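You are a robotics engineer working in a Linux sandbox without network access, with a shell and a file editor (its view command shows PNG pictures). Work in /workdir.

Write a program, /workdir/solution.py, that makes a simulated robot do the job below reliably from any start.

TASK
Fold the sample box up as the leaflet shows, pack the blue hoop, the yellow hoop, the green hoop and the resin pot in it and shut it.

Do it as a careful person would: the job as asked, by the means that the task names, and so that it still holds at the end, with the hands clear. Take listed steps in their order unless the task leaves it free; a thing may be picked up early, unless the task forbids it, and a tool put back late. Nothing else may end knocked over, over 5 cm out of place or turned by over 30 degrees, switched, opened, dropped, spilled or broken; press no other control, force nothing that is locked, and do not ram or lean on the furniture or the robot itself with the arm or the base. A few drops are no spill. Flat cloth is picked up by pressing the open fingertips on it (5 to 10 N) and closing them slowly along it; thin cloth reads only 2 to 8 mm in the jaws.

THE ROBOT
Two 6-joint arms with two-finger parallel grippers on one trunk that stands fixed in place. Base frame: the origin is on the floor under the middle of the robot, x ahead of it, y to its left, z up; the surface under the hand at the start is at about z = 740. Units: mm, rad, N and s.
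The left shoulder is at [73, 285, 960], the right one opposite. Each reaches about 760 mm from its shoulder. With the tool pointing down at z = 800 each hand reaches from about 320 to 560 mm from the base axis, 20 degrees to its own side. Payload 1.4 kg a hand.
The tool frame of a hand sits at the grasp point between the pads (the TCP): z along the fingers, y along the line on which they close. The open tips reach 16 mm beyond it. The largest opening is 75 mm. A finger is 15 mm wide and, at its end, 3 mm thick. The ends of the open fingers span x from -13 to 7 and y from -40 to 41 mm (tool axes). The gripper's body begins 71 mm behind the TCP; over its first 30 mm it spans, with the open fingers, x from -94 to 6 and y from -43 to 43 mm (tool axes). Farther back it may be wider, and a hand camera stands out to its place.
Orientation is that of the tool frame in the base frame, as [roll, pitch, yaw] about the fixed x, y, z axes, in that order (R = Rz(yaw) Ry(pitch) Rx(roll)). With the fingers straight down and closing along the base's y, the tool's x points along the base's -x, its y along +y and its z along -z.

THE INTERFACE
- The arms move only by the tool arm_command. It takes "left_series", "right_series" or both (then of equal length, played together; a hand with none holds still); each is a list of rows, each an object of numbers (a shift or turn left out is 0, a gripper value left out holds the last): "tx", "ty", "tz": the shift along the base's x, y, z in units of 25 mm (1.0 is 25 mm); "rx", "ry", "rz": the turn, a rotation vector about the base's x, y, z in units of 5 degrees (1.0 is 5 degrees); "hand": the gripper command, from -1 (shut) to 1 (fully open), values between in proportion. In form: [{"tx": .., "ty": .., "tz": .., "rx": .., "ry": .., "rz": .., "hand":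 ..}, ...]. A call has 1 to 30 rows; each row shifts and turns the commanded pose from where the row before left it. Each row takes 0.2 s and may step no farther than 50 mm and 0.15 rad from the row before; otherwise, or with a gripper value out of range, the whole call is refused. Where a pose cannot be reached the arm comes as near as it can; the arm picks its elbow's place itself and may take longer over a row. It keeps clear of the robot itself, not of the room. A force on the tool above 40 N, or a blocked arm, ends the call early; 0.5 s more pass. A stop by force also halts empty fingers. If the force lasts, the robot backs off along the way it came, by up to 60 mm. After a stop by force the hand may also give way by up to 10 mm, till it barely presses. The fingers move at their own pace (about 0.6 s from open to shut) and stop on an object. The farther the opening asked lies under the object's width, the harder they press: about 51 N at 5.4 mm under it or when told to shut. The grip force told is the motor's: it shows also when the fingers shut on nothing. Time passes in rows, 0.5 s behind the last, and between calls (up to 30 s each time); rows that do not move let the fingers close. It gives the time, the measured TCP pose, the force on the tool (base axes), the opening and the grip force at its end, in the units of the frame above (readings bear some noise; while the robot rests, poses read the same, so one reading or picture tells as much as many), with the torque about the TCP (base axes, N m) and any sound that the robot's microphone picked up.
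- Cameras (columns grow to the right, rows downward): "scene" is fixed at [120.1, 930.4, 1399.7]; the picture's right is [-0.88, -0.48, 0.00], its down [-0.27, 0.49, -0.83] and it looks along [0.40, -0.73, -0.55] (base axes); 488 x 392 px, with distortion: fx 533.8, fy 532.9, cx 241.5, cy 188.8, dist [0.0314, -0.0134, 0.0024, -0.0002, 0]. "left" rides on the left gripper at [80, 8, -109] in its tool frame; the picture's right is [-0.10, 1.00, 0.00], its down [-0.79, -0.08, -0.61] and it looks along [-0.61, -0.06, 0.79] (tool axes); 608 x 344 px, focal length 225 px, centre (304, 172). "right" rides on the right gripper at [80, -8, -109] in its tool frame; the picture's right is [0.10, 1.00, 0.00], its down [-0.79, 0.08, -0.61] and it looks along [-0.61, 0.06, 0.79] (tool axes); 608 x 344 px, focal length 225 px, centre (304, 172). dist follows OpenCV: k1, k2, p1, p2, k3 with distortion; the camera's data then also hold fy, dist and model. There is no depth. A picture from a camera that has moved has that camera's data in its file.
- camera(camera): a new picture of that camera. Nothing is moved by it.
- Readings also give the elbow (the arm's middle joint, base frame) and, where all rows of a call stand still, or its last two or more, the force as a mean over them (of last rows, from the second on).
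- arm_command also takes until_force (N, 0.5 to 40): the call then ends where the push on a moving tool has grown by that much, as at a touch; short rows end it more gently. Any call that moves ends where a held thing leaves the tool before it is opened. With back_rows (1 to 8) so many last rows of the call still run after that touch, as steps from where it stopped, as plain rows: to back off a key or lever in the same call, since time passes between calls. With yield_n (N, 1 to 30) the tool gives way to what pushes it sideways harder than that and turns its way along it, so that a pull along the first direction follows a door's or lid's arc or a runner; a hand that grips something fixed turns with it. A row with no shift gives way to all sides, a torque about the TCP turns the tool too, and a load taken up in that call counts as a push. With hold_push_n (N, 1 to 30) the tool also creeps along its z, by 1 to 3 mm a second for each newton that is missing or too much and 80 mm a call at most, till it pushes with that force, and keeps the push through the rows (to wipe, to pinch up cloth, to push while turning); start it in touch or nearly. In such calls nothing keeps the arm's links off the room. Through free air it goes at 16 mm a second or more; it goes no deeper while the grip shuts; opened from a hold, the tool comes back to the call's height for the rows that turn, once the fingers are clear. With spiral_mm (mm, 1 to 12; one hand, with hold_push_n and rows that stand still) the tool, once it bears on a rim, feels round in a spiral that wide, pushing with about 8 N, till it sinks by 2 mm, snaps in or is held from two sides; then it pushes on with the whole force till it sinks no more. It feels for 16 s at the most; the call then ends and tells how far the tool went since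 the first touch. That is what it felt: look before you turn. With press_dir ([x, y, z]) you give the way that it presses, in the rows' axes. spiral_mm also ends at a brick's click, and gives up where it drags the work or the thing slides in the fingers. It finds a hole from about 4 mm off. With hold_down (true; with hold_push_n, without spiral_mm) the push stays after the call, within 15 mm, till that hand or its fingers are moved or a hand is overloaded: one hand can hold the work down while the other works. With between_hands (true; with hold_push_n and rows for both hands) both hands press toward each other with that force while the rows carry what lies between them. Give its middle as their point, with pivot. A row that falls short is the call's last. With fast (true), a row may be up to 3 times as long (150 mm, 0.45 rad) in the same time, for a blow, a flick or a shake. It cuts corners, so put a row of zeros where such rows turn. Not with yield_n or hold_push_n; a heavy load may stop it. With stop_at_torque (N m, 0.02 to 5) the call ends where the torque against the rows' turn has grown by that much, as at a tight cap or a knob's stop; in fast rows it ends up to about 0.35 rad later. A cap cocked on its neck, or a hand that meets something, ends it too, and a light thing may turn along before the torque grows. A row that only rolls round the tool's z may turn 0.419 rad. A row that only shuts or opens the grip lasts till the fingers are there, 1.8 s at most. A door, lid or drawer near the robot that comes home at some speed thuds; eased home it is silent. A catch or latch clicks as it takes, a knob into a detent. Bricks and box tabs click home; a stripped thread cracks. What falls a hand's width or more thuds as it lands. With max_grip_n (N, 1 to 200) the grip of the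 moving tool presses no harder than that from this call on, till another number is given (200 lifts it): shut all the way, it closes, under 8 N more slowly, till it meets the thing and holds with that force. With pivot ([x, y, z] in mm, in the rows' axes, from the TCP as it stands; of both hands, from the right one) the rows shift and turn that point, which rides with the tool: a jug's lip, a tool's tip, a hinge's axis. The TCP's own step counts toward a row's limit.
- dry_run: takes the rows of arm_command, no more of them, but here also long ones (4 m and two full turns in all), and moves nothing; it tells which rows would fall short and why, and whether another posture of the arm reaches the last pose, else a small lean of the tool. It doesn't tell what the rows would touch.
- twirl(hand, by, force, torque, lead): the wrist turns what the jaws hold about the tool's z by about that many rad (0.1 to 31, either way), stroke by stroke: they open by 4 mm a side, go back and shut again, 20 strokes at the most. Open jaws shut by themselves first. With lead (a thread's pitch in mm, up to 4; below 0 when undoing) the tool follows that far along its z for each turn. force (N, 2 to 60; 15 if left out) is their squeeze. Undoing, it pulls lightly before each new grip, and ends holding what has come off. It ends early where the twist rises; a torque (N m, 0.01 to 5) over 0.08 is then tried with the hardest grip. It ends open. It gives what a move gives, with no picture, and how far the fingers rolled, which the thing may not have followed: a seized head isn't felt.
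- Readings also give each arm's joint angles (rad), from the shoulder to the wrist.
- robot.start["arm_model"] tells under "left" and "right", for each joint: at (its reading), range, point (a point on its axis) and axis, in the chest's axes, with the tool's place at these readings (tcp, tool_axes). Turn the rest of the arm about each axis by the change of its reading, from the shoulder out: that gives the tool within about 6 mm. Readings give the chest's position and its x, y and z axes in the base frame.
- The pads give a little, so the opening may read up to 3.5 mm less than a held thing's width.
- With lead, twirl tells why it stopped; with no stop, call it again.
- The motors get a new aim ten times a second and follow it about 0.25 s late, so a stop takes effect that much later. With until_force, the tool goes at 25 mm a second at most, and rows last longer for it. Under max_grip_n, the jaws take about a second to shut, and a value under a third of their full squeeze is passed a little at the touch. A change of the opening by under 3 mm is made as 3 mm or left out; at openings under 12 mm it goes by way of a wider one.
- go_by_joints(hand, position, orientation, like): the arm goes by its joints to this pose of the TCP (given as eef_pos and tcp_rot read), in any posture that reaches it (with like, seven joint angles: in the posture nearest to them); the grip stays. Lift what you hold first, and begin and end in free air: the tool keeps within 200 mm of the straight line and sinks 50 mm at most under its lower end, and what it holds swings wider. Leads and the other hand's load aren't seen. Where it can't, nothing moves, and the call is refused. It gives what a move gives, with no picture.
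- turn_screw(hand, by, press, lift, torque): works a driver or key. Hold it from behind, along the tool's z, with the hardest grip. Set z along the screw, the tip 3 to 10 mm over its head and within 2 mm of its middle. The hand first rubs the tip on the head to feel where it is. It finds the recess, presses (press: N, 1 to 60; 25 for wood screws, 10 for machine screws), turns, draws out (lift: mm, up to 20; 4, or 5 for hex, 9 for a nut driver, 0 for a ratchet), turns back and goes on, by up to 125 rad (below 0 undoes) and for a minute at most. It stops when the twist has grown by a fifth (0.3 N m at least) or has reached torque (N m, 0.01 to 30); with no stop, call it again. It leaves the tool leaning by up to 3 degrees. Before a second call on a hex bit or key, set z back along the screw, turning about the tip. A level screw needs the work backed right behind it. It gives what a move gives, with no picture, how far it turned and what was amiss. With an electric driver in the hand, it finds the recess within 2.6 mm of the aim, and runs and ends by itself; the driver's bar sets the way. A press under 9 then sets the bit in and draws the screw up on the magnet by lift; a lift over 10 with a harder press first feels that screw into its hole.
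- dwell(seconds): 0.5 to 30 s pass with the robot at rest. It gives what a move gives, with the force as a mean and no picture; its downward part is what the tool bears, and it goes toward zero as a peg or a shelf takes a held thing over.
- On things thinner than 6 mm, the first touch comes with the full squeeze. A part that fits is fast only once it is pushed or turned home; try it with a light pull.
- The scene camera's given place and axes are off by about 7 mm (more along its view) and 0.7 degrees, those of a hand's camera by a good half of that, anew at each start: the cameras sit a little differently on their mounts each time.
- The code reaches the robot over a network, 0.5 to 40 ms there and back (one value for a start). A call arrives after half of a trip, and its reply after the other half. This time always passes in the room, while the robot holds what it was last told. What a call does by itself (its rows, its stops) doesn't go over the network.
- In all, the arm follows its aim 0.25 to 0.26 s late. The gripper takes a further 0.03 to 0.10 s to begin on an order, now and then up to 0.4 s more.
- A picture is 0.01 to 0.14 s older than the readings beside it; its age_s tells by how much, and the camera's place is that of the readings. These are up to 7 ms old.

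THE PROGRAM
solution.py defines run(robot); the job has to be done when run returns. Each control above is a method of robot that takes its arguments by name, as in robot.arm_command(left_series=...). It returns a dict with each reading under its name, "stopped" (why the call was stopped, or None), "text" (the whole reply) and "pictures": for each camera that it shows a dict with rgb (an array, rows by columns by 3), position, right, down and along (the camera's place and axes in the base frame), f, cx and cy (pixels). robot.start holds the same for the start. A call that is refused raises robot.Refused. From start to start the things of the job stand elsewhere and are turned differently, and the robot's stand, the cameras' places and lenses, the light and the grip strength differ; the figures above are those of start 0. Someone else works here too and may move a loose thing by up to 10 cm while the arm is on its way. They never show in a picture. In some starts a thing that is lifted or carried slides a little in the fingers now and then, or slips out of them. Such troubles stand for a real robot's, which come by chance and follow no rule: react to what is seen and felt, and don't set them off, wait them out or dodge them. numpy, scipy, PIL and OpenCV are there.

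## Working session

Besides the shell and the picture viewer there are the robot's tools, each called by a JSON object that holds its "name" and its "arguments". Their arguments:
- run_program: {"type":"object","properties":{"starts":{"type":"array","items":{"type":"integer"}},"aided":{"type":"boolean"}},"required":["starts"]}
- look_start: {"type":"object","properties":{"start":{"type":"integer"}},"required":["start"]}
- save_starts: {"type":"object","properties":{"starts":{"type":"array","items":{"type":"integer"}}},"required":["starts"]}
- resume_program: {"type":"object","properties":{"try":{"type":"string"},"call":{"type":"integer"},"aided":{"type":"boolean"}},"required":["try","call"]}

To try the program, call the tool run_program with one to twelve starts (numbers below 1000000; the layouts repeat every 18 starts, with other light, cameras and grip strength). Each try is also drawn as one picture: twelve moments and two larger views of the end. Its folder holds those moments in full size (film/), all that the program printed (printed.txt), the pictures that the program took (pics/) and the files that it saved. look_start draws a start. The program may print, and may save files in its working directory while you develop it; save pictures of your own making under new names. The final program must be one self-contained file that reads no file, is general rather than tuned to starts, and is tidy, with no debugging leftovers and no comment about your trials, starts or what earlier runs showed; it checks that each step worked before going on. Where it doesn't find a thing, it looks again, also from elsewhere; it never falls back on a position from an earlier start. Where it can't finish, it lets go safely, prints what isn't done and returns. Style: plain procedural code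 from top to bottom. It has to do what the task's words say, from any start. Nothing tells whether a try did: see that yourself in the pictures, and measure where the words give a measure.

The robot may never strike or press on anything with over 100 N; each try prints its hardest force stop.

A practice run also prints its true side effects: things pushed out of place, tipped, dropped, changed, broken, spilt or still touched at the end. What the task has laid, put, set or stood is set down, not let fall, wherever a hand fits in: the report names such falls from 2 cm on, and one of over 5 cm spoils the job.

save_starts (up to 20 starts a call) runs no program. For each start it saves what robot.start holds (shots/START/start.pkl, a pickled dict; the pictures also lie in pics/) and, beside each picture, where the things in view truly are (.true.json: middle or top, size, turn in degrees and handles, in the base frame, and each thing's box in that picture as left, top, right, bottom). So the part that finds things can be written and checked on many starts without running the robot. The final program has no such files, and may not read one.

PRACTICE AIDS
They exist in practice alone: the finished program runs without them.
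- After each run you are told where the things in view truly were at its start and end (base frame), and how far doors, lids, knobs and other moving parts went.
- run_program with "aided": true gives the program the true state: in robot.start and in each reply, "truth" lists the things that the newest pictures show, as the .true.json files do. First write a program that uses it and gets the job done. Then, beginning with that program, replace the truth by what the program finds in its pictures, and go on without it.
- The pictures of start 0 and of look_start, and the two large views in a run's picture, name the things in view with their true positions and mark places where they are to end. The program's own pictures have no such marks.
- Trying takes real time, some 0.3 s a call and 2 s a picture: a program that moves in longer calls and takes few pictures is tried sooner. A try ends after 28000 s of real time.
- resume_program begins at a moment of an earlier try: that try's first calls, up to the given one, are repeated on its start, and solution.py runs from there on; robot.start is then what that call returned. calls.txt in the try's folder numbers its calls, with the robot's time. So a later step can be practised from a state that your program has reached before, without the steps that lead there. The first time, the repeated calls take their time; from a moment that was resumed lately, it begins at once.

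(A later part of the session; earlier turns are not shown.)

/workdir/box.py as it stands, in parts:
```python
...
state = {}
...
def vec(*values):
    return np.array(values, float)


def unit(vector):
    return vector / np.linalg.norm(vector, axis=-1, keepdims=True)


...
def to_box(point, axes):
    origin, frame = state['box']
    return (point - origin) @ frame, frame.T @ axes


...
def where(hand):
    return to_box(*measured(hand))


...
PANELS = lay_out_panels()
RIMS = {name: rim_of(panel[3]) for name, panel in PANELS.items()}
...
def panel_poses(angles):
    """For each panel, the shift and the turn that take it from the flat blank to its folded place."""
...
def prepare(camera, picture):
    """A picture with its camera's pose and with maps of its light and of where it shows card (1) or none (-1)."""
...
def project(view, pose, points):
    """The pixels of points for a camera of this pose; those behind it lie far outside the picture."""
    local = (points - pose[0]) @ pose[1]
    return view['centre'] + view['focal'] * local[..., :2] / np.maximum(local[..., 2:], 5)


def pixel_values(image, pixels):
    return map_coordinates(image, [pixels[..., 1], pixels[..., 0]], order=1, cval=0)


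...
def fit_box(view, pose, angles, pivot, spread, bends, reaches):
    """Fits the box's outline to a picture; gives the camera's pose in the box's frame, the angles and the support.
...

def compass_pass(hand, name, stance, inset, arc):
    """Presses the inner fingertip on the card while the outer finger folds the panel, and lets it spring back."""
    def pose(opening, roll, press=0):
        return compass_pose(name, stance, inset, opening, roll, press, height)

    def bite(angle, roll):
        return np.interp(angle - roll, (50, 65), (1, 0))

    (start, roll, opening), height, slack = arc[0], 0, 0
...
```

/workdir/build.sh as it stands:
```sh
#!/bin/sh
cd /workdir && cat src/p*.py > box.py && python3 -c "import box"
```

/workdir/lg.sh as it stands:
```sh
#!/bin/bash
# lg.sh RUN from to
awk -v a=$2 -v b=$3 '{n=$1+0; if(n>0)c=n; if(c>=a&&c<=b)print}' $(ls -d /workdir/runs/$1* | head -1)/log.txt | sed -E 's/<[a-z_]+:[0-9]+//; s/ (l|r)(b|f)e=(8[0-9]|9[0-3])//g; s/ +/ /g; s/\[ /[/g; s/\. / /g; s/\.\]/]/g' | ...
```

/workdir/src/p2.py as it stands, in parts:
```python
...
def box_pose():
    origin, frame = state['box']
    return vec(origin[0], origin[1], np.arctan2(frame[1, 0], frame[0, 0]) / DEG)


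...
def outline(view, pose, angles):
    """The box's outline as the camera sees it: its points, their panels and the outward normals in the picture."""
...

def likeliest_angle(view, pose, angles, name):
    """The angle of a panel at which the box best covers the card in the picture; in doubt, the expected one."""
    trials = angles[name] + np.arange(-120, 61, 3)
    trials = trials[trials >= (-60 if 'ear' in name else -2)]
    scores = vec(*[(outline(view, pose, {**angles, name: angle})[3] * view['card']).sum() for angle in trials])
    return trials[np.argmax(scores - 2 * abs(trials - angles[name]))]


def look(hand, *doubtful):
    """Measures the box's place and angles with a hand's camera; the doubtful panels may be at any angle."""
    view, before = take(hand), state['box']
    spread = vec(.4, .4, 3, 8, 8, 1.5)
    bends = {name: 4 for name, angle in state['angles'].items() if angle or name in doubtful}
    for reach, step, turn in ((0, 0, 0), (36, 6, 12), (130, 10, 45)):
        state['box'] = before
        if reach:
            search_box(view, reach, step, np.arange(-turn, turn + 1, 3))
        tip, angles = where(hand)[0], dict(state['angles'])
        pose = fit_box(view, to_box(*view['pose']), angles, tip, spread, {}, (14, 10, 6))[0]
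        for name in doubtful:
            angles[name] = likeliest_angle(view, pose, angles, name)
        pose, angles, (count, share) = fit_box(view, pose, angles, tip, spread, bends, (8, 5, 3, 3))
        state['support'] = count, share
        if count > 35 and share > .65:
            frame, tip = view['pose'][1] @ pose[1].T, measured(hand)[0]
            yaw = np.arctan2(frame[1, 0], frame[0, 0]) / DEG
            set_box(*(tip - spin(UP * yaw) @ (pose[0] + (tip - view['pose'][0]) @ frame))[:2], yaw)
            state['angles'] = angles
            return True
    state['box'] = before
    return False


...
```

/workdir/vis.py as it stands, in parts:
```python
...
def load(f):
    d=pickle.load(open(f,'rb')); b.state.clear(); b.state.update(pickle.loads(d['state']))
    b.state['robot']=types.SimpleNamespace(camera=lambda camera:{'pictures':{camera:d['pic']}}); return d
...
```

```bash
cd /workdir; ./lg.sh 073_start1 153 186 170 | grep -v "travel\|rise\|touch"; echo; ./lg.sh 073_start3 150 200 170 | grep -v "travel\|rise\|touch"
```

```text
157 265s press:1026 R 6 [25 -50 1.2] e [-3.6 -5.1 -10.2] F [-1 -5 26] o0.0 g32 | ls=67 rs=64 
159 269s set_sides_upright:1082 L 4 [0 113.6 31 ] e [-0.8 -2.3 0.1] F [1 -0 1] o0.0 g34 r [-2 -5 27] | ls=67 rs=64 
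160 272s set_sides_upright:1084 L 15 [0 66.7 36.3] e [1.4 -2.5 -1.4] F [2 2 1] o0.0 g34 r [-1 -4 26] | ls=130 rs=64 
161 274s set_sides_upright:1084 L 6 [-0 55.2 26.5] e [-0 -0.7 -0.8] F [-0 8 18] o0.0 g34 r [-2 -5 27] | lbe=-21 lfe=-21 ls=145 rs=64 
162 275s set_sides_upright:1084 L 4 [-0 49.8 17.7] e [-0.7 -0.6 -2.9] F [-1 6 24] o0.0 g34 r [-3 -4 26] | lbe=-79 lfe=-79 ls=161 rs=64 
163 281s set_sides_upright:1085 L 24 [-7.8 137.1 68.6] e [0.7 -0.8 -0.7] F [0 1 -0] o0.0 g34 r [-1 -4 26] | lbe=-38 lfe=-38 ls=86 rs=64 
164 284s let_go:327 R 12 [20.6 -54.1 75 ] e [-2.4 2.5 0.6] F [1 0 -0] o0.0 g33 | lbe=-38 lfe=-38 ls=86 rs=64 
169 LOOK l observe:781 True 288 1.00 [421 128.5 -19.5] err [-0.6 -2.9 0.1] ls=86/86 lfe=-38/-38 lbe=-39/-38
CHOOSE plan_overbend:1069<<lambda>:1079 2 left (-1, 15)
CHOOSE plan_overbend:1069<<lambda>:1079 0 right (-1, 10)
173 310s press:1026 L 6 [-25 25 4.8] e [-1.6 1 -4.1] F [-1 0 18] o0.0 g34 | lbe=-38 lfe=-38 ls=86 rs=64 
175 314s set_sides_upright:1082 l [-3 -0 21] R 5 [-0 -114.8 29.9] e [4.3 0.5 1.3] F [-1 -1 1] o0.0 g33 | lbe=-38 lfe=-38 ls=86 rs=64 
176 318s set_sides_upright:1084 l [-5 1 20] R 19 [-0 -67.2 36.6] e [1.3 12.7 2.6] F [-2 -2 0] o0.0 g33 | lbe=-38 lfe=-38 ls=86 rs=65 
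177 320s set_sides_upright:1084 l [-3 0 20] R 6 [-0 -55.3 26.7] e [0.7 23.4 -7 ] F [0 1 0] o0.0 g33 | lbe=-38 lfe=-38 ls=86 rs=65 
178 322s set_sides_upright:1084 l [-4 -0 20] R 4 [-0 -49.8 17.7] e [-0.1 17.3 -14.7] F [-1 -4 0] o0.0 g34 | lbe=-38 lfe=-38 ls=86 rs=65 
179 327s set_sides_upright:1085 l [-4 1 21] R 25 [-7.8 -138.2 67.5] e [-1.2 2.1 -1.2] F [-0 2 -1] o0.0 g33 | lbe=-38 lfe=-38 ls=86 rs=50 
180 330s let_go:327 L 11 [-26.3 25.6 75 ] e [3.7 1.4 0.5] F [-0 -1 -2] o0.0 g34 | lbe=-38 lfe=-38 ls=86 rs=50 
185 LOOK r observe:781 True 231 1.00 [418.7 130.2 -19.1] err [-3.9 -1.2 0.4] rs=52/50 rfe=1/0 rbe=-35/0
CHOOSE plan_overbend:1069<<lambda>:1079 2 left (-1, 15)
CHOOSE plan_overbend:1069<<lambda>:1079 0 right (-1, 10)

151 LOOK l observe:781 True 214 1.00 [417.8 176 -19.9] err [-0.1 0.8 0.1]
SAVED bring_front_within_reach call 151 02:27 242s [417.8 176 -19.9] ls=65 rs=63
CHOOSE plan_overbend:1069<<lambda>:1079 0 left (1, 10)
CHOOSE plan_overbend:1069<<lambda>:1079 1171 right (1, 25)
156 255s press:1026 R 5 [25 -50 3.5] e [-4 -3.5 -9 ] F [-0 -4 26] o0.0 g46 | ls=65 rs=63 
158 259s set_sides_upright:1082 L 4 [0 114.3 30.4] e [-1.8 -1.3 1.6] F [-0 -1 1] o0.0 g44 r [-0 -4 26] | ls=65 rs=63 
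159 263s set_sides_upright:1084 L 19 [0 67 36.5] e [-0.4 -1.6 -2.9] F [1 4 1] o0.0 g44 r [1 -4 26] | ls=124 rs=63 
160 265s set_sides_upright:1084 L 6 [0 55.3 26.6] e [-2 -1.5 -3 ] F [-1 8 14] o0.0 g44 r [0 -4 26] | lbe=-14 lfe=-14 ls=143 rs=63 
161 266s set_sides_upright:1084 L 4 [-0 49.8 17.7] e [-2.9 -1.1 -4.6] F [1 5 26] o0.0 g44 r [1 -3 26] | lbe=-71 lfe=-71 ls=160 rs=63 
162 271s set_sides_upright:1085 L 24 [-7.8 137.8 68 ] e [-2.1 0.8 -2.5] F [-0 -0 -0] o0.0 g44 r [1 -4 26] | lbe=-37 lfe=-37 ls=84 rs=63 
163 274s let_go:327 R 11 [20.9 -53.3 75 ] e [-2 1.2 -2.2] F [-0 1 -1] o0.0 g46 | lbe=-37 lfe=-37 ls=84 rs=63 
168 LOOK l observe:781 True 294 1.00 [417.3 178.8 -19.8] err [-0.6 2.6 0.3] ls=85/84 lfe=-36/-37 lbe=-37/-37
CHOOSE plan_overbend:1069<<lambda>:1079 0 left (-1, 10)
CHOOSE plan_overbend:1069<<lambda>:1079 14 right (-1, 35)
172 298s press:1026 L 6 [25 50 3] e [-1.4 -0.3 -4.4] F [1 2 25] o0.0 g44 | lbe=-37 lfe=-37 ls=84 rs=63 
174 303s set_sides_upright:1082 l [2 2 25] R 5 [-0 -116.1 28.6] e [1 2.1 0.7] F [-0 -1 0] o0.0 g46 | lbe=-37 lfe=-37 ls=84 rs=63 
175 307s set_sides_upright:1084 l [2 3 26] R 18 [0 -68.6 37.4] e [2.7 5.4 2.2] F [-0 -4 2] o0.0 g46 | lbe=-37 lfe=-37 ls=84 rs=130 
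176 308s set_sides_upright:1084 l [2 2 26] R 6 [0 -56.2 27.9] e [1.5 5.3 2.2] F [-1 -9 13] o0.0 g46 | lbe=-37 lfe=-37 ls=84 rbe=-19 rfe=-19 rs=144 
177 310s set_sides_upright:1084 l [2 2 25] R 4 [-0 -50.4 19.1] e [2.2 4.7 -2.5] F [-2 -5 19] o0.0 g46 | lbe=-37 lfe=-37 ls=84 rbe=-77 rfe=-77 rs=161 
178 315s set_sides_upright:1085 l [1 2 27] R 24 [-25.8 -135.6 59.8] e [1.7 1.8 0.8] F [1 1 0] o0.0 g46 | lbe=-37 lfe=-37 ls=84 rbe=-38 rfe=-38 rs=86 
179 318s let_go:327 L 11 [24 49.6 75 ] e [0.7 -1.6 -1.6] F [0 -0 -1] o0.0 g44 | lbe=-37 lfe=-37 ls=84 rbe=-38 rfe=-38 rs=86 
184 LOOK r observe:781 True 223 1.00 [416.1 175.9 -19.5] err [-0.8 0.7 0.5] rs=86/86 rfe=-35/-38 rbe=-35/-38
SAVED set_sides_upright call 184 02:29 324s [416.1 175.9 -19.5] lbe=-37 lfe=-37 ls=84 rbe=-38 rfe=-38 rs=86
CHOOSE plan_ear:1133<<lambda>:1166 2 left (1, 5, 90)
CHOOSE plan_ear:1136<<lambda>:1166 2 left (-1, 15)
CHOOSE plan_ear:1133<<lambda>:1166 1093 right (1, -10, 60)
CHOOSE plan_ear:1136<<lambda>:1166 1075 right (1, 10)
189 338s press:1026 R 6 [-35 -50 5.2] e [-0.6 -5.2 -8.7] F [-2 -3 27] o0.0 g46 | lbe=-37 lfe=-37 ls=84 rbe=-38 rfe=-38 rs=85 
191 342s twist_ear:1144 L 4 [92.8 107.8 23.4] e [-1.8 -0.3 -1.6] F [1 -0 0] o49.6 g0 r [-2 -3 26] | lbe=-37 lfe=-37 ls=84 rbe=-38 rfe=-38 rs=85 
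192 346s grip:206 L 1 [92.8 107.8 23.4] e [0.7 0.5 -2.1] F [0 2 5] o2.6 g25 r [-2 -4 27] | lbe=-38 lfe=-37 ls=87 rbe=-38 rfe=-38 rs=85 
193 352s twist_ear:1146 L 30 [70.5 55.1 26.8] e [2 -1.9 0.1] F [2 1 -1] o2.3 g24 r [-1 -3 27] | lfe=-37 ls=84 rbe=-38 rfe=-38 rs=85 
194 356s twist_ear:1146 L 14 [91.4 65.9 25.7] e [-0.5 0.4 -0.5] F [-1 0 -2] o2.3 g24 r [-3 -3 28] | lbe=42 lfe=-37 ls=84 rbe=-38 rfe=-38 rs=85 
195 356s grip:206 L 1 [91.4 65.9 25.7] e [-1.8 0.1 -0.6] F [-1 -0 0] o40.3 g0 r [-2 -3 26] | lbe=42 lfe=-37 ls=84 rbe=-38 rfe=-38 rs=85 
196 358s twist_ear:1148 L 3 [91.4 65.9 80.7] e [1.2 0.6 -1.6] F [1 -1 -1] o40.3 g0 r [-2 -3 27] | lbe=42 lfe=-37 ls=84 rbe=-38 rfe=-38 rs=85 
198 361s sweep_ear:1154 L 4 [111 126.9 27.3] e [0 1.6 2.4] F [-3 -1 -0] o56.3 g0 r [-3 -3 27] | lbe=42 lfe=-37 ls=84 rbe=-38 rfe=-38 rs=85 
199 364s sweep_ear:1155 L 15 [65.5 84.4 32.3] e [-2 1.1 -2.5] F [2 1 0] o56.3 g0 r [-2 -3 27] | lbe=112 lfe=-37 ls=86 rbe=-38 rfe=-38 rs=85 
200 367s sweep_ear:1156 L 11 [30.7 84.5 31.4] e [2.5 -0.4 -1.4] F [3 -1 -1] o11.3 g0 r [-1 -3 26] | lbe=168 lfe=-37 ls=89 rbe=-38 rfe=-38 rs=85 
```

```bash
cd /workdir; ./lg.sh 073_start16 302 356 170 | grep -v "travel\|rise\|touch:319"|sed 's/ lbe=75//; s/compass_pass/cp/'; grep CHOOSE runs/073_start3/log.txt | sed -n '20,28p'; grep CHOOSE runs/073_start16/log.txt | sed -n '20,28p'
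```

```text
303 LOOK r observe:781 True 162 0.97 [427.1 79.4 -20.5] err [-0.5 4.1 0.5] iw=-1/0
306 630s touch:320 R 5 [-150.6 3.8 -3.2] e [1.4 2.7 7.5] F [-1 -2 3] o59.8 g0 | ls=68 rs=86 
307 631s cp:879 R 4 [-150.6 3.8 4.3] e [1.6 0.7 -4.3] F [-3 -2 20] o59.8 g0 | ls=68 rs=86 
308 633s cp:881 R 1 [-147.1 3.8 4.4] e [1.5 0.6 -4.5] F [-2 -2 16] o51.5 g13 | ls=68 rs=86 wt=1 
309 633s grip:206 R 1 [-147.1 3.8 4.4] e [1.5 0.6 -4.5] F [-3 -2 17] o51.5 g13 | ls=68 rs=86 wt=1 
310 635s cp:889 R 6 [-146.4 3.8 6.8] e [-0.4 -3.1 -6.7] F [-3 -1 25] o51.2 g12 | iw=4 ls=68 rs=86 wt=3 
311 636s cp:889 R 5 [-144.1 3.8 14.8] e [0.2 -2.5 -6.7] F [1 1 23] o50.7 g9 | iw=13 ls=68 rs=86 wt=13 
312 639s cp:889 R 5 [-139.8 3.8 21.7] e [-1 -0.4 -6.1] F [1 2 22] o48.1 g12 | iw=19 lfe=101 ls=78 rs=86 wt=26 
313 641s cp:894 R 8 [-144 3.8 13.1] e [-2.8 1.6 -2 ] F [-1 2 13] o47.6 g10 | iw=11 ls=78 rs=86 wt=12 
314 643s cp:897 R 8 [-134.5 -13.3 59.3] e [-1.1 1.4 -1 ] F [1 2 -1] o56.7 g0 | iw=5 ls=78 rs=86 wt=7 
316 LOOK r observe:781 True 160 1.00 [426.6 75.8 -21.3] err [-0.9 0.5 -0.3] wt=0/7 iw=13/5
319 649s touch:320 R 5 [-150.5 3.8 -3.2] e [1.2 3.2 7.7] F [-1 -3 1] o59.5 g0 | iw=5 ls=78 rs=86 wt=7 
320 650s cp:879 R 4 [-150.5 3.8 4.5] e [0.9 1.3 -4.4] F [-2 -1 21] o59.5 g0 | iw=5 ls=78 rs=86 wt=7 
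321 651s cp:881 R 1 [-147 3.8 4.7] e [1.1 1.4 -4.8] F [-2 0 20] o50.2 g12 | iw=5 ls=78 rs=86 wt=8 
322 652s grip:206 R 1 [-147 3.8 4.7] e [1.1 1.5 -4.9] F [-2 -1 21] o50.2 g12 | iw=5 ls=78 rs=86 wt=8 
323 654s cp:889 R 6 [-145.7 3.8 7 ] e [-1.1 -2.5 -6.9] F [-1 -2 24] o49.9 g11 | iw=7 ls=78 rs=86 wt=11 
324 655s cp:889 R 5 [-143.5 3.8 14.9] e [-0.7 -1.6 -6.7] F [0 0 22] o49.1 g7 | iw=15 ls=78 rs=86 wt=22 
325 657s cp:889 R 5 [-139.1 3.8 21.5] e [-1.5 1 -6 ] F [1 2 21] o46.0 g7 | iw=31 lfe=95 ls=81 rs=86 wt=26 
326 659s cp:894 R 8 [-143 3.8 13 ] e [-3.7 2.2 -2.3] F [0 2 14] o46.3 g9 | iw=23 ls=82 rs=86 wt=13 
327 661s cp:897 R 8 [-133.6 -13.3 59.2] e [-2.6 2.5 -1.8] F [1 2 -0] o55.1 g0 | iw=11 ls=82 rs=86 wt=8 
329 LOOK r observe:781 True 155 0.98 [427.1 75.8 -21.3] err [-0.5 0.5 -0.3] iw=14/11
332 667s touch:320 R 5 [-140.3 3.8 -3.5] e [0.9 2.2 7.8] F [-1 -2 -0] o74.9 g0 | iw=11 ls=82 rs=86 wt=8 
333 668s cp:879 R 4 [-140.3 3.8 4.3] e [1.4 -0.4 -5.4] F [-2 -1 21] o74.9 g0 | iw=11 ls=82 rs=86 wt=8 
334 669s cp:881 R 1 [-137.3 3.8 4.4] e [2.1 -0.3 -5.4] F [-3 -2 18] o67.6 g10 | iw=11 ls=82 rs=86 wt=8 
335 670s grip:206 R 1 [-137.3 3.8 4.4] e [2.1 -0.3 -5.4] F [-2 -1 18] o67.3 g10 | iw=11 ls=82 rs=86 wt=8 
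336 672s cp:889 R 7 [-135.9 3.8 8.3] e [-1.3 -4.3 -7.9] F [-1 -1 25] o64.5 g12 | iw=17 ls=82 rs=86 wt=13 
337 674s cp:889 R 5 [-130.6 3.8 17.2] e [-1.5 -2.9 -7.4] F [0 0 24] o58.8 g0 | iw=29 ls=82 rs=86 wt=28 
338 676s cp:889 R 5 [-122.8 3.8 22.8] e [-3 -0.1 -6.8] F [-0 1 21] o48.9 g0 | iw=52 lfe=102 ls=87 rs=86 wt=28 
339 678s cp:894 R 9 [-130.2 3.8 13.2] e [-7.3 -0.4 -2 ] F [0 1 15] o56.4 g6 | iw=28 ls=86 rs=86 wt=11 
340 680s cp:897 R 8 [-122.9 -13.3 59.8] e [-1.7 1.1 -2.2] F [1 3 -0] o64.7 g0 | iw=24 ls=86 rs=86 wt=11 
342 LOOK r observe:781 True 157 0.98 [426.9 76.1 -20.8] err [-2.7 1.8 -0.7] wt=4/11 iw=33/24
345 686s touch:320 R 5 [-137.8 3.8 -3.5] e [1.5 2.5 7.3] F [0 -2 1] o74.9 g0 | iw=24 ls=86 rs=86 wt=11 
346 687s cp:879 R 4 [-137.8 3.8 3.8] e [1.8 0.3 -4.5] F [-3 -2 18] o74.6 g0 | iw=24 ls=86 rs=86 wt=11 
347 688s cp:881 R 1 [-134.7 3.8 3.9] e [6 -0 -5.1] F [-1 1 20] o57.7 g3 | iw=28 ls=86 rs=86 wt=14 
348 689s grip:206 R 1 [-134.7 3.8 3.9] e [9.1 0.1 -4.8] F [2 0 16] o48.1 g3 | iw=36 ls=86 rs=86 wt=19 
349 691s cp:889 R 6 [-123.7 3.8 6.3] e [0 -4 -7.2] F [-2 -2 25] o45.2 g1 | iw=41 ls=86 rs=86 wt=23 
350 693s cp:889 R 5 [-118.9 3.8 12 ] e [-0.3 -3.2 -7.5] F [0 -1 24] o37.2 g0 | iw=56 ls=86 rs=86 wt=34 
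351 694s cp:889 R 5 [-111.3 3.8 14.3] e [0.4 0.1 -6.8] F [1 1 21] o24.2 g0 | iw=83 lfe=99 ls=88 rs=86 wt=38 
352 696s cp:894 R 9 [-117.4 3.8 9.1] e [-1.3 0.7 -3 ] F [1 0 16] o34.1 g0 | iw=64 ls=86 rs=86 wt=25 
353 699s cp:897 R 8 [-112.5 -13.3 56 ] e [-1.8 1.4 -1.5] F [1 3 -1] o43.4 g0 | fw=1 iw=42 ls=86 rs=86 wt=17 
355 LOOK r observe:781 True 154 0.99 [435.8 72.3 -19.9] err [-0.8 4 0.1] iw=45/42
SAVED lift_inner_wall call 355 02:39 700s [435.8 72.3 -19.9] fw=1 iw=42 ls=86 rs=86 wt=17
CHOOSE plan_roll:1218 3 left (-55, -1, -10)
CHOOSE plan_roll:1218 0 left (-20, -1, 0)
CHOOSE plan_roll:1218 0 left (20, -1, 0)
CHOOSE plan_roll:1218 0 left (55, 1, 0)
CHOOSE plan_roll:1218 4 right (-55, -1, 0)
CHOOSE plan_roll:1218 3 right (-20, -1, 10)
CHOOSE plan_roll:1218 6 right (20, -1, 20)
CHOOSE plan_roll:1218 9 right (55, -1, 30)
CHOOSE plan_ear:1133<<lambda>:1166 0 left (-1, 0, 90)
CHOOSE plan_ear:1136<<lambda>:1166 10 left (1, 5)
CHOOSE plan_ear:1133<<lambda>:1166 1106 right (1, -15, 90)
CHOOSE plan_ear:1136<<lambda>:1166 10 right (1, 5)
CHOOSE plan_ear:1133<<lambda>:1166 0 left (-1, 0, 90)
CHOOSE plan_ear:1136<<lambda>:1166 10 left (1, 5)
CHOOSE plan_ear:1133<<lambda>:1166 1116 right (1, -15, 90)
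CHOOSE plan_ear:1136<<lambda>:1166 10 right (1, 5)
CHOOSE plan_ear:1133<<lambda>:1166 0 left (-1, 0, 90)
CHOOSE plan_ear:1133<<lambda>:1166 0 left (-1, 0, 90)
CHOOSE plan_ear:1136<<lambda>:1166 7 left (1, 10)
CHOOSE plan_ear:1133<<lambda>:1166 1098 right (-1, 25, 60)
CHOOSE plan_ear:1136<<lambda>:1166 7 right (1, 10)
CHOOSE plan_ear:1133<<lambda>:1166 0 left (-1, 0, 90)
CHOOSE plan_ear:1136<<lambda>:1166 10 left (1, 5)
CHOOSE plan_ear:1133<<lambda>:1166 0 right (1, 0, 90)
CHOOSE plan_ear:1136<<lambda>:1166 10 right (1, 5)
CHOOSE fold:907<lift_inner_wall:1232 2 right (1, 20, 0)
```

```bash
cd /workdir; cat > o4.py <<'E'
import glob,sys,numpy as np,cv2,box as b,vis
from box import *
def profile(view,pose,angles,name,trials):
    points,directions=RIMS[name]; _,crease,out,_=PANELS[name]
    keep=directions.any(1)&((points-crease)@out>12)&(abs(points[:,1])>96)
    points,directions=points[keep],directions[keep]; sc=[]
    for angle in trials:
        shift,turn=panel_poses({**angles,name:angle})[name]
        px=project(view,pose,shift+points@turn.T); n=unit((project(view,pose,shift+(points+directions)@turn.T)-px)[:,::-1]*(1,-1)+1e-9)
        lines=px[:,None]+n[:,None]*np.arange(-3,4)[:,None]
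        light,card=pixel_values(view['light'],lines),pixel_values(view['card'],lines)
        edge=abs(np.diff(np.log(light+.05),axis=1))[:,1:-1].sum(1)
        seen=(card.max(1)>.5)&(abs(card[:,[0,-1]])>.3).all(1)
        sc.append(np.where(seen,np.minimum(edge,.5),.1).mean())
    return np.array(sc)
for f in sorted(glob.glob('runs/06[78]*/look*.pkl')+glob.glob('runs/073*/look*.pkl')):
    d=vis.load(f); ears=[n for n in d['names'] if 'ear' in n]
    if len(ears)!=1: continue
    name=ears[0]; view=prepare(d['hand'],d['pic']); ang={**state['angles']}
    pose=fit_box(view,to_box(*view['pose']),ang,where(d['hand'])[0],vec(.4,.4,3,8,8,1.5),{n:4 for n in ang if 'side' in n},(14,10,6,4))
    if pose[2][1]<.6: continue
    tr=np.arange(-60,125,2.); p=profile(view,pose[0],pose[1],name,tr); k=p.argmax(); far=abs(tr-tr[k])>14
    print(f[5:-4],name,f"true {d['angles'][name]:.0f} est {tr[k]:.0f} {p[k]:.2f} second {tr[far][p[far].argmax()]:.0f} {p[far].max():.2f}",to_box(*view['pose'])[0].round())
E
python o4.py
```

```text
067_start0/look214 left back ear true 51 est 54 0.40 second 4 0.16 [ 25.  -4. 303.]
067_start16/look208 left back ear true 38 est 40 0.32 second 4 0.12 [ 25.  12. 315.]
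067_start3/look208 left back ear true 36 est 38 0.30 second 2 0.14 [ 19.   9. 311.]
068_start0/look195 left back ear true 84 est 86 0.47 second 110 0.13 [ 19.  -7. 302.]
068_start0/look218 left front ear true 88 est 86 0.43 second 28 0.13 [-31.  -7. 303.]
068_start0/look240 right back ear true 89 est 88 0.34 second -2 0.19 [ 11.   1. 309.]
068_start0/look263 right front ear true 90 est 88 0.35 second 22 0.12 [-38.   7. 310.]
073_start16/look219 left back ear true 87 est 88 0.25 second 0 0.17 [-15. -12. 317.]
073_start16/look242 left front ear true 89 est 90 0.49 second 10 0.13 [ -3. -12. 318.]
073_start16/look264 right back ear true 88 est 88 0.42 second -2 0.23 [-17.   3. 314.]
073_start16/look286 right front ear true 32 est 32 0.20 second 100 0.14 [ 13.  13. 316.]
073_start16/look301 right front ear true 86 est 86 0.45 second 8 0.12 [  4.   5. 315.]
073_start3/look207 left back ear true 86 est 86 0.46 second -4 0.17 [-12.   6. 312.]
073_start3/look230 left front ear true 90 est 90 0.50 second 120 0.14 [  4.   9. 312.]
073_start3/look253 right back ear true 89 est 90 0.34 second -10 0.25 [-30. -62. 227.]
073_start3/look274 right front ear true -38 est -60 0.10 second -44 0.10 [-29. -66. 222.]
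073_start3/look295 right front ear true -38 est -60 0.10 second -44 0.10 [-28. -66. 221.]
073_start3/look316 right front ear true -38 est -60 0.10 second -44 0.10 [-28. -66. 221.]
073_start3/look337 right front ear true -38 est -60 0.10 second -44 0.10 [-27. -66. 221.]
```

```bash
cd /workdir; cat > o5.py <<'E'
import glob,sys,numpy as np,cv2,box as b,vis,time
E=[]
for f in sorted(sum([glob.glob(f'runs/{r}*/look*.pkl') for r in sys.argv[1:]],[])):
    d=vis.load(f)
    if d['pose'] is None: continue
    t=time.time(); ok=b.look(d['hand'],*d['names']); t=time.time()-t; e=b.box_pose()-d['pose']
    A=b.state['angles']; T=d['angles']; err={n:A[n]-T.get(n,0)+((A['wall top']-T.get('wall top',0)) if n=='inner wall' else 0) for n in d['names']}
    if not ok or abs(e).max()>5 or any(abs(x)>7 for x in err.values()): print(f[5:-4],ok,e.round(1),*[f"{n} {A[n]:.0f}/{T.get(n,0):.0f}" for n in err])
    if ok: E.append((*abs(e),max([0]+[abs(x) for x in err.values()]),t))
print(len(E),np.percentile(E,[50,90],axis=0))
E
python o5.py 067 068 073
python - <<'E'
p=open('src/p2.py').read()
i=p.index('def likeliest_angle'); j=p.index('def look(')
p=p[:i]+'''def rim_contrast(view, pose, angles, name):
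    """How sharply the light changes across a panel's free edges, which also shows them in front of other card."""
    (points, directions), (_, crease, out, _), (shift, turn) = RIMS[name], PANELS[name], panel_poses(angles)[name]
    free = directions.any(1) & ((points - crease) @ out > 12)
    pixels, ahead = (project(view, pose, shift + (points + directions * k)[free] @ turn.T) for k in (0, 1))
    lines = pixels[:, None] + unit((ahead - pixels)[:, None, ::-1] * (1, -1) + 1e-9) * np.arange(-3, 4)[:, None]
    light, card = pixel_values(view['light'], lines[:, 1:-1]), pixel_values(view['card'], lines)
    seen = (card.max(1) > .5) & (abs(card[:, [0, -1]]) > .3).all(1)
    return np.where(seen, np.minimum(abs(np.diff(np.log(light + .05))).sum(1), .5), .1).mean()


def likeliest_angle(view, pose, angles, name):
    """The angle of a panel that best fits the card and the edges in the picture; in doubt, the expected one."""
    def score(angle):
        trial = {**angles, name: angle}
        cover = (outline(view, pose, trial)[3] * view['card']).sum()
        return cover + 2500 * rim_contrast(view, pose, trial, name) - 2 * abs(angle - angles[name])

    return max(range(-60 if 'ear' in name else 0, 130, 3), key=score)


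'''+p[j:]
open('src/p2.py','w').write(p)
E
./build.sh; echo; python o5.py 067 068 073
```

```text
067_start0/look214 True [-3.  -1.7  0.5] left back ear 86/51
067_start16/look216 True [-0.1 -1.3  0.3] left back ear 86/38
067_start16/look240 True [-4.3 -1.8 -0.3] left back ear 86/38
067_start3/look112 True [-1.7  1.9  0. ] left side 83/82 left front ear 0/-9 left back ear -9/-9
067_start3/look191 True [-0.6 -1.4 -0. ] right side 83/82 right front ear 0/-8 right back ear -9/-8
067_start3/look216 True [-0.4  2.  -0.4] left back ear 83/36
067_start3/look224 True [-0.8  1.4  0.3] left back ear 86/36
067_start3/look232 True [-1.8 -1.9  0.9] left back ear 86/36
067_start3/look240 False [ -81.6  118.2 -269.1] left back ear 86/36
073_start1/look185 True [-3.9 -1.2  0.4] right side 52/50 right front ear 1/0 right back ear -35/0
073_start1/look202 True [-4.9 -1.1  0.5] right side 52/50 right front ear 1/0 right back ear -35/0
073_start1/look219 True [-5.4 -0.7  0.4] right side 52/50 right front ear 1/0 right back ear -35/0
073_start16/look286 True [1.2 2.5 0. ] right front ear 86/32
073_start3/look274 True [-0.6  1.5 -0. ] right front ear 86/-38
073_start3/look295 True [-0.7  1.5 -0. ] right front ear 86/-38
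073_start3/look316 True [-0.9  1.5 -0. ] right front ear 86/-38
073_start3/look337 True [-0.7  1.5 -0. ] right front ear 86/-38
117 [[ 0.9  1.5  0.3  1.6  0.2]
 [ 2.5  3.   0.7 35.   0.4]]

067_start3/look112 True [-1.   2.2 -0.1] left side 84/82 left front ear 0/-9 left back ear -14/-9
067_start3/look191 True [-0.7 -1.2 -0.1] right side 83/82 right front ear 0/-8 right back ear -8/-8
067_start3/look240 False [ -81.6  118.2 -269.1] left back ear 86/36
073_start1/look185 True [-4.  -1.1  0.4] right side 52/50 right front ear 0/0 right back ear -36/0
073_start1/look202 True [-4.7 -1.1  0.5] right side 52/50 right front ear 2/0 right back ear -36/0
073_start1/look219 True [-5.4 -0.7  0.4] right side 52/50 right front ear 1/0 right back ear -36/0
073_start16/look286 True [1.2 2.5 0. ] right front ear 96/32
073_start3/look274 True [-0.6  1.5 -0. ] right front ear 87/-38
073_start3/look295 True [-0.7  1.5 -0. ] right front ear 87/-38
073_start3/look316 True [-0.9  1.5 -0. ] right front ear 87/-38
073_start3/look337 True [-0.7  1.5 -0. ] right front ear 87/-38
117 [[1.  1.5 0.3 1.3 0.2]
 [2.5 3.  0.7 4.8 0.7]]
```

```bash
cd /workdir && ls -la && wc -l src/*.py
```

```text
total 468
drwxr-xr-x 10 agent agent   4096 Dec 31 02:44 .
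drwxr-xr-x 22 root  root    4096 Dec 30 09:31 ..
drwxr-xr-x  2 agent agent   4096 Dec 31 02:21 __pycache__
-rw-r--r--  1 agent agent  61459 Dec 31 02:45 box.py
-rwxr-xr-x  1 agent agent     75 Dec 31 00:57 build.sh
-rw-r--r--  1 agent agent    437 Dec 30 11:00 cal0.pkl
-rw-r--r--  1 agent agent    437 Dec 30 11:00 cal14.pkl
-rw-r--r--  1 agent agent   1416 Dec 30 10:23 dev.py
-rw-r--r--  1 agent agent 147739 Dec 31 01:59 edge_chain.pkl
-rw-r--r--  1 agent agent   2519 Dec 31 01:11 feas.py
-rw-r--r--  1 agent agent  14823 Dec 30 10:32 fits.pkl
-rw-r--r--  1 agent agent   1514 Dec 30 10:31 half.txt
-rw-r--r--  1 agent agent   4884 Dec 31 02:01 hooks.py
-rw-r--r--  1 agent agent   1879 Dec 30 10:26 kin.py
-rwxr-xr-x  1 agent agent    271 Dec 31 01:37 lg.sh
-rw-r--r--  1 agent agent   7025 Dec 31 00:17 lib.py
-rw-r--r--  1 agent agent    950 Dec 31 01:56 o1.py
-rw-r--r--  1 agent agent    714 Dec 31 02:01 o2.py
-rw-r--r--  1 agent agent   1558 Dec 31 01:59 o3.py
-rw-r--r--  1 agent agent   1585 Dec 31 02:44 o4.py
-rw-r--r--  1 agent agent    706 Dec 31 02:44 o5.py
-rw-r--r--  1 agent agent    113 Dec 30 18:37 offline.py
drwxr-xr-x  2 agent agent   4096 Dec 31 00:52 old
drwxr-xr-x  2 agent agent   4096 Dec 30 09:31 pics
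-rw-r--r--  1 agent agent   4632 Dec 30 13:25 prim.py
-rw-r--r--  1 agent agent  41374 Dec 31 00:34 prim2.py
drwxr-xr-x 78 agent agent   4096 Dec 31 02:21 runs
-rw-r--r--  1 agent agent    586 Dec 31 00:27 sheet.py
drwxr-xr-x 20 agent agent   4096 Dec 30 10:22 shots
-rw-r--r--  1 agent agent    642 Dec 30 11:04 show.py
-rw-r--r--  1 agent agent    158 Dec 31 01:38 snap.py
-rw-r--r--  1 agent agent    235 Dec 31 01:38 sol_keep.py
-rw-r--r--  1 agent agent    270 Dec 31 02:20 solution.py
drwxr-xr-x  2 agent agent   4096 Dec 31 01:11 src
drwxr-xr-x  3 agent agent   4096 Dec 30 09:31 start0
-rw-r--r--  1 agent agent    840 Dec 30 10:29 t1.py
-rw-r--r--  1 agent agent   1187 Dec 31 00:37 t10.py
-rw-r--r--  1 agent agent    910 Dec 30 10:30 t2.py
-rw-r--r--  1 agent agent   3796 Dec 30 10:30 t3.py
-rw-r--r--  1 agent agent   1927 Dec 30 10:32 t4.py
-rw-r--r--  1 agent agent   1346 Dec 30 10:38 t5.py
-rw-r--r--  1 agent agent   1474 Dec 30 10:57 t6.py
-rw-r--r--  1 agent agent   1014 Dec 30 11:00 t7.py
-rw-r--r--  1 agent agent    828 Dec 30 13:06 t8.py
-rw-r--r--  1 agent agent   1996 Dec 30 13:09 t9.py
drwxr-xr-x  2 agent agent   4096 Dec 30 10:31 v
-rw-r--r--  1 agent agent   1428 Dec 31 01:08 vis.py
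  412 src/p1.py
  410 src/p2.py
  118 src/p3.py
  249 src/p4.py
   86 src/p5.py
    9 src/p9.py
 1284 total
```

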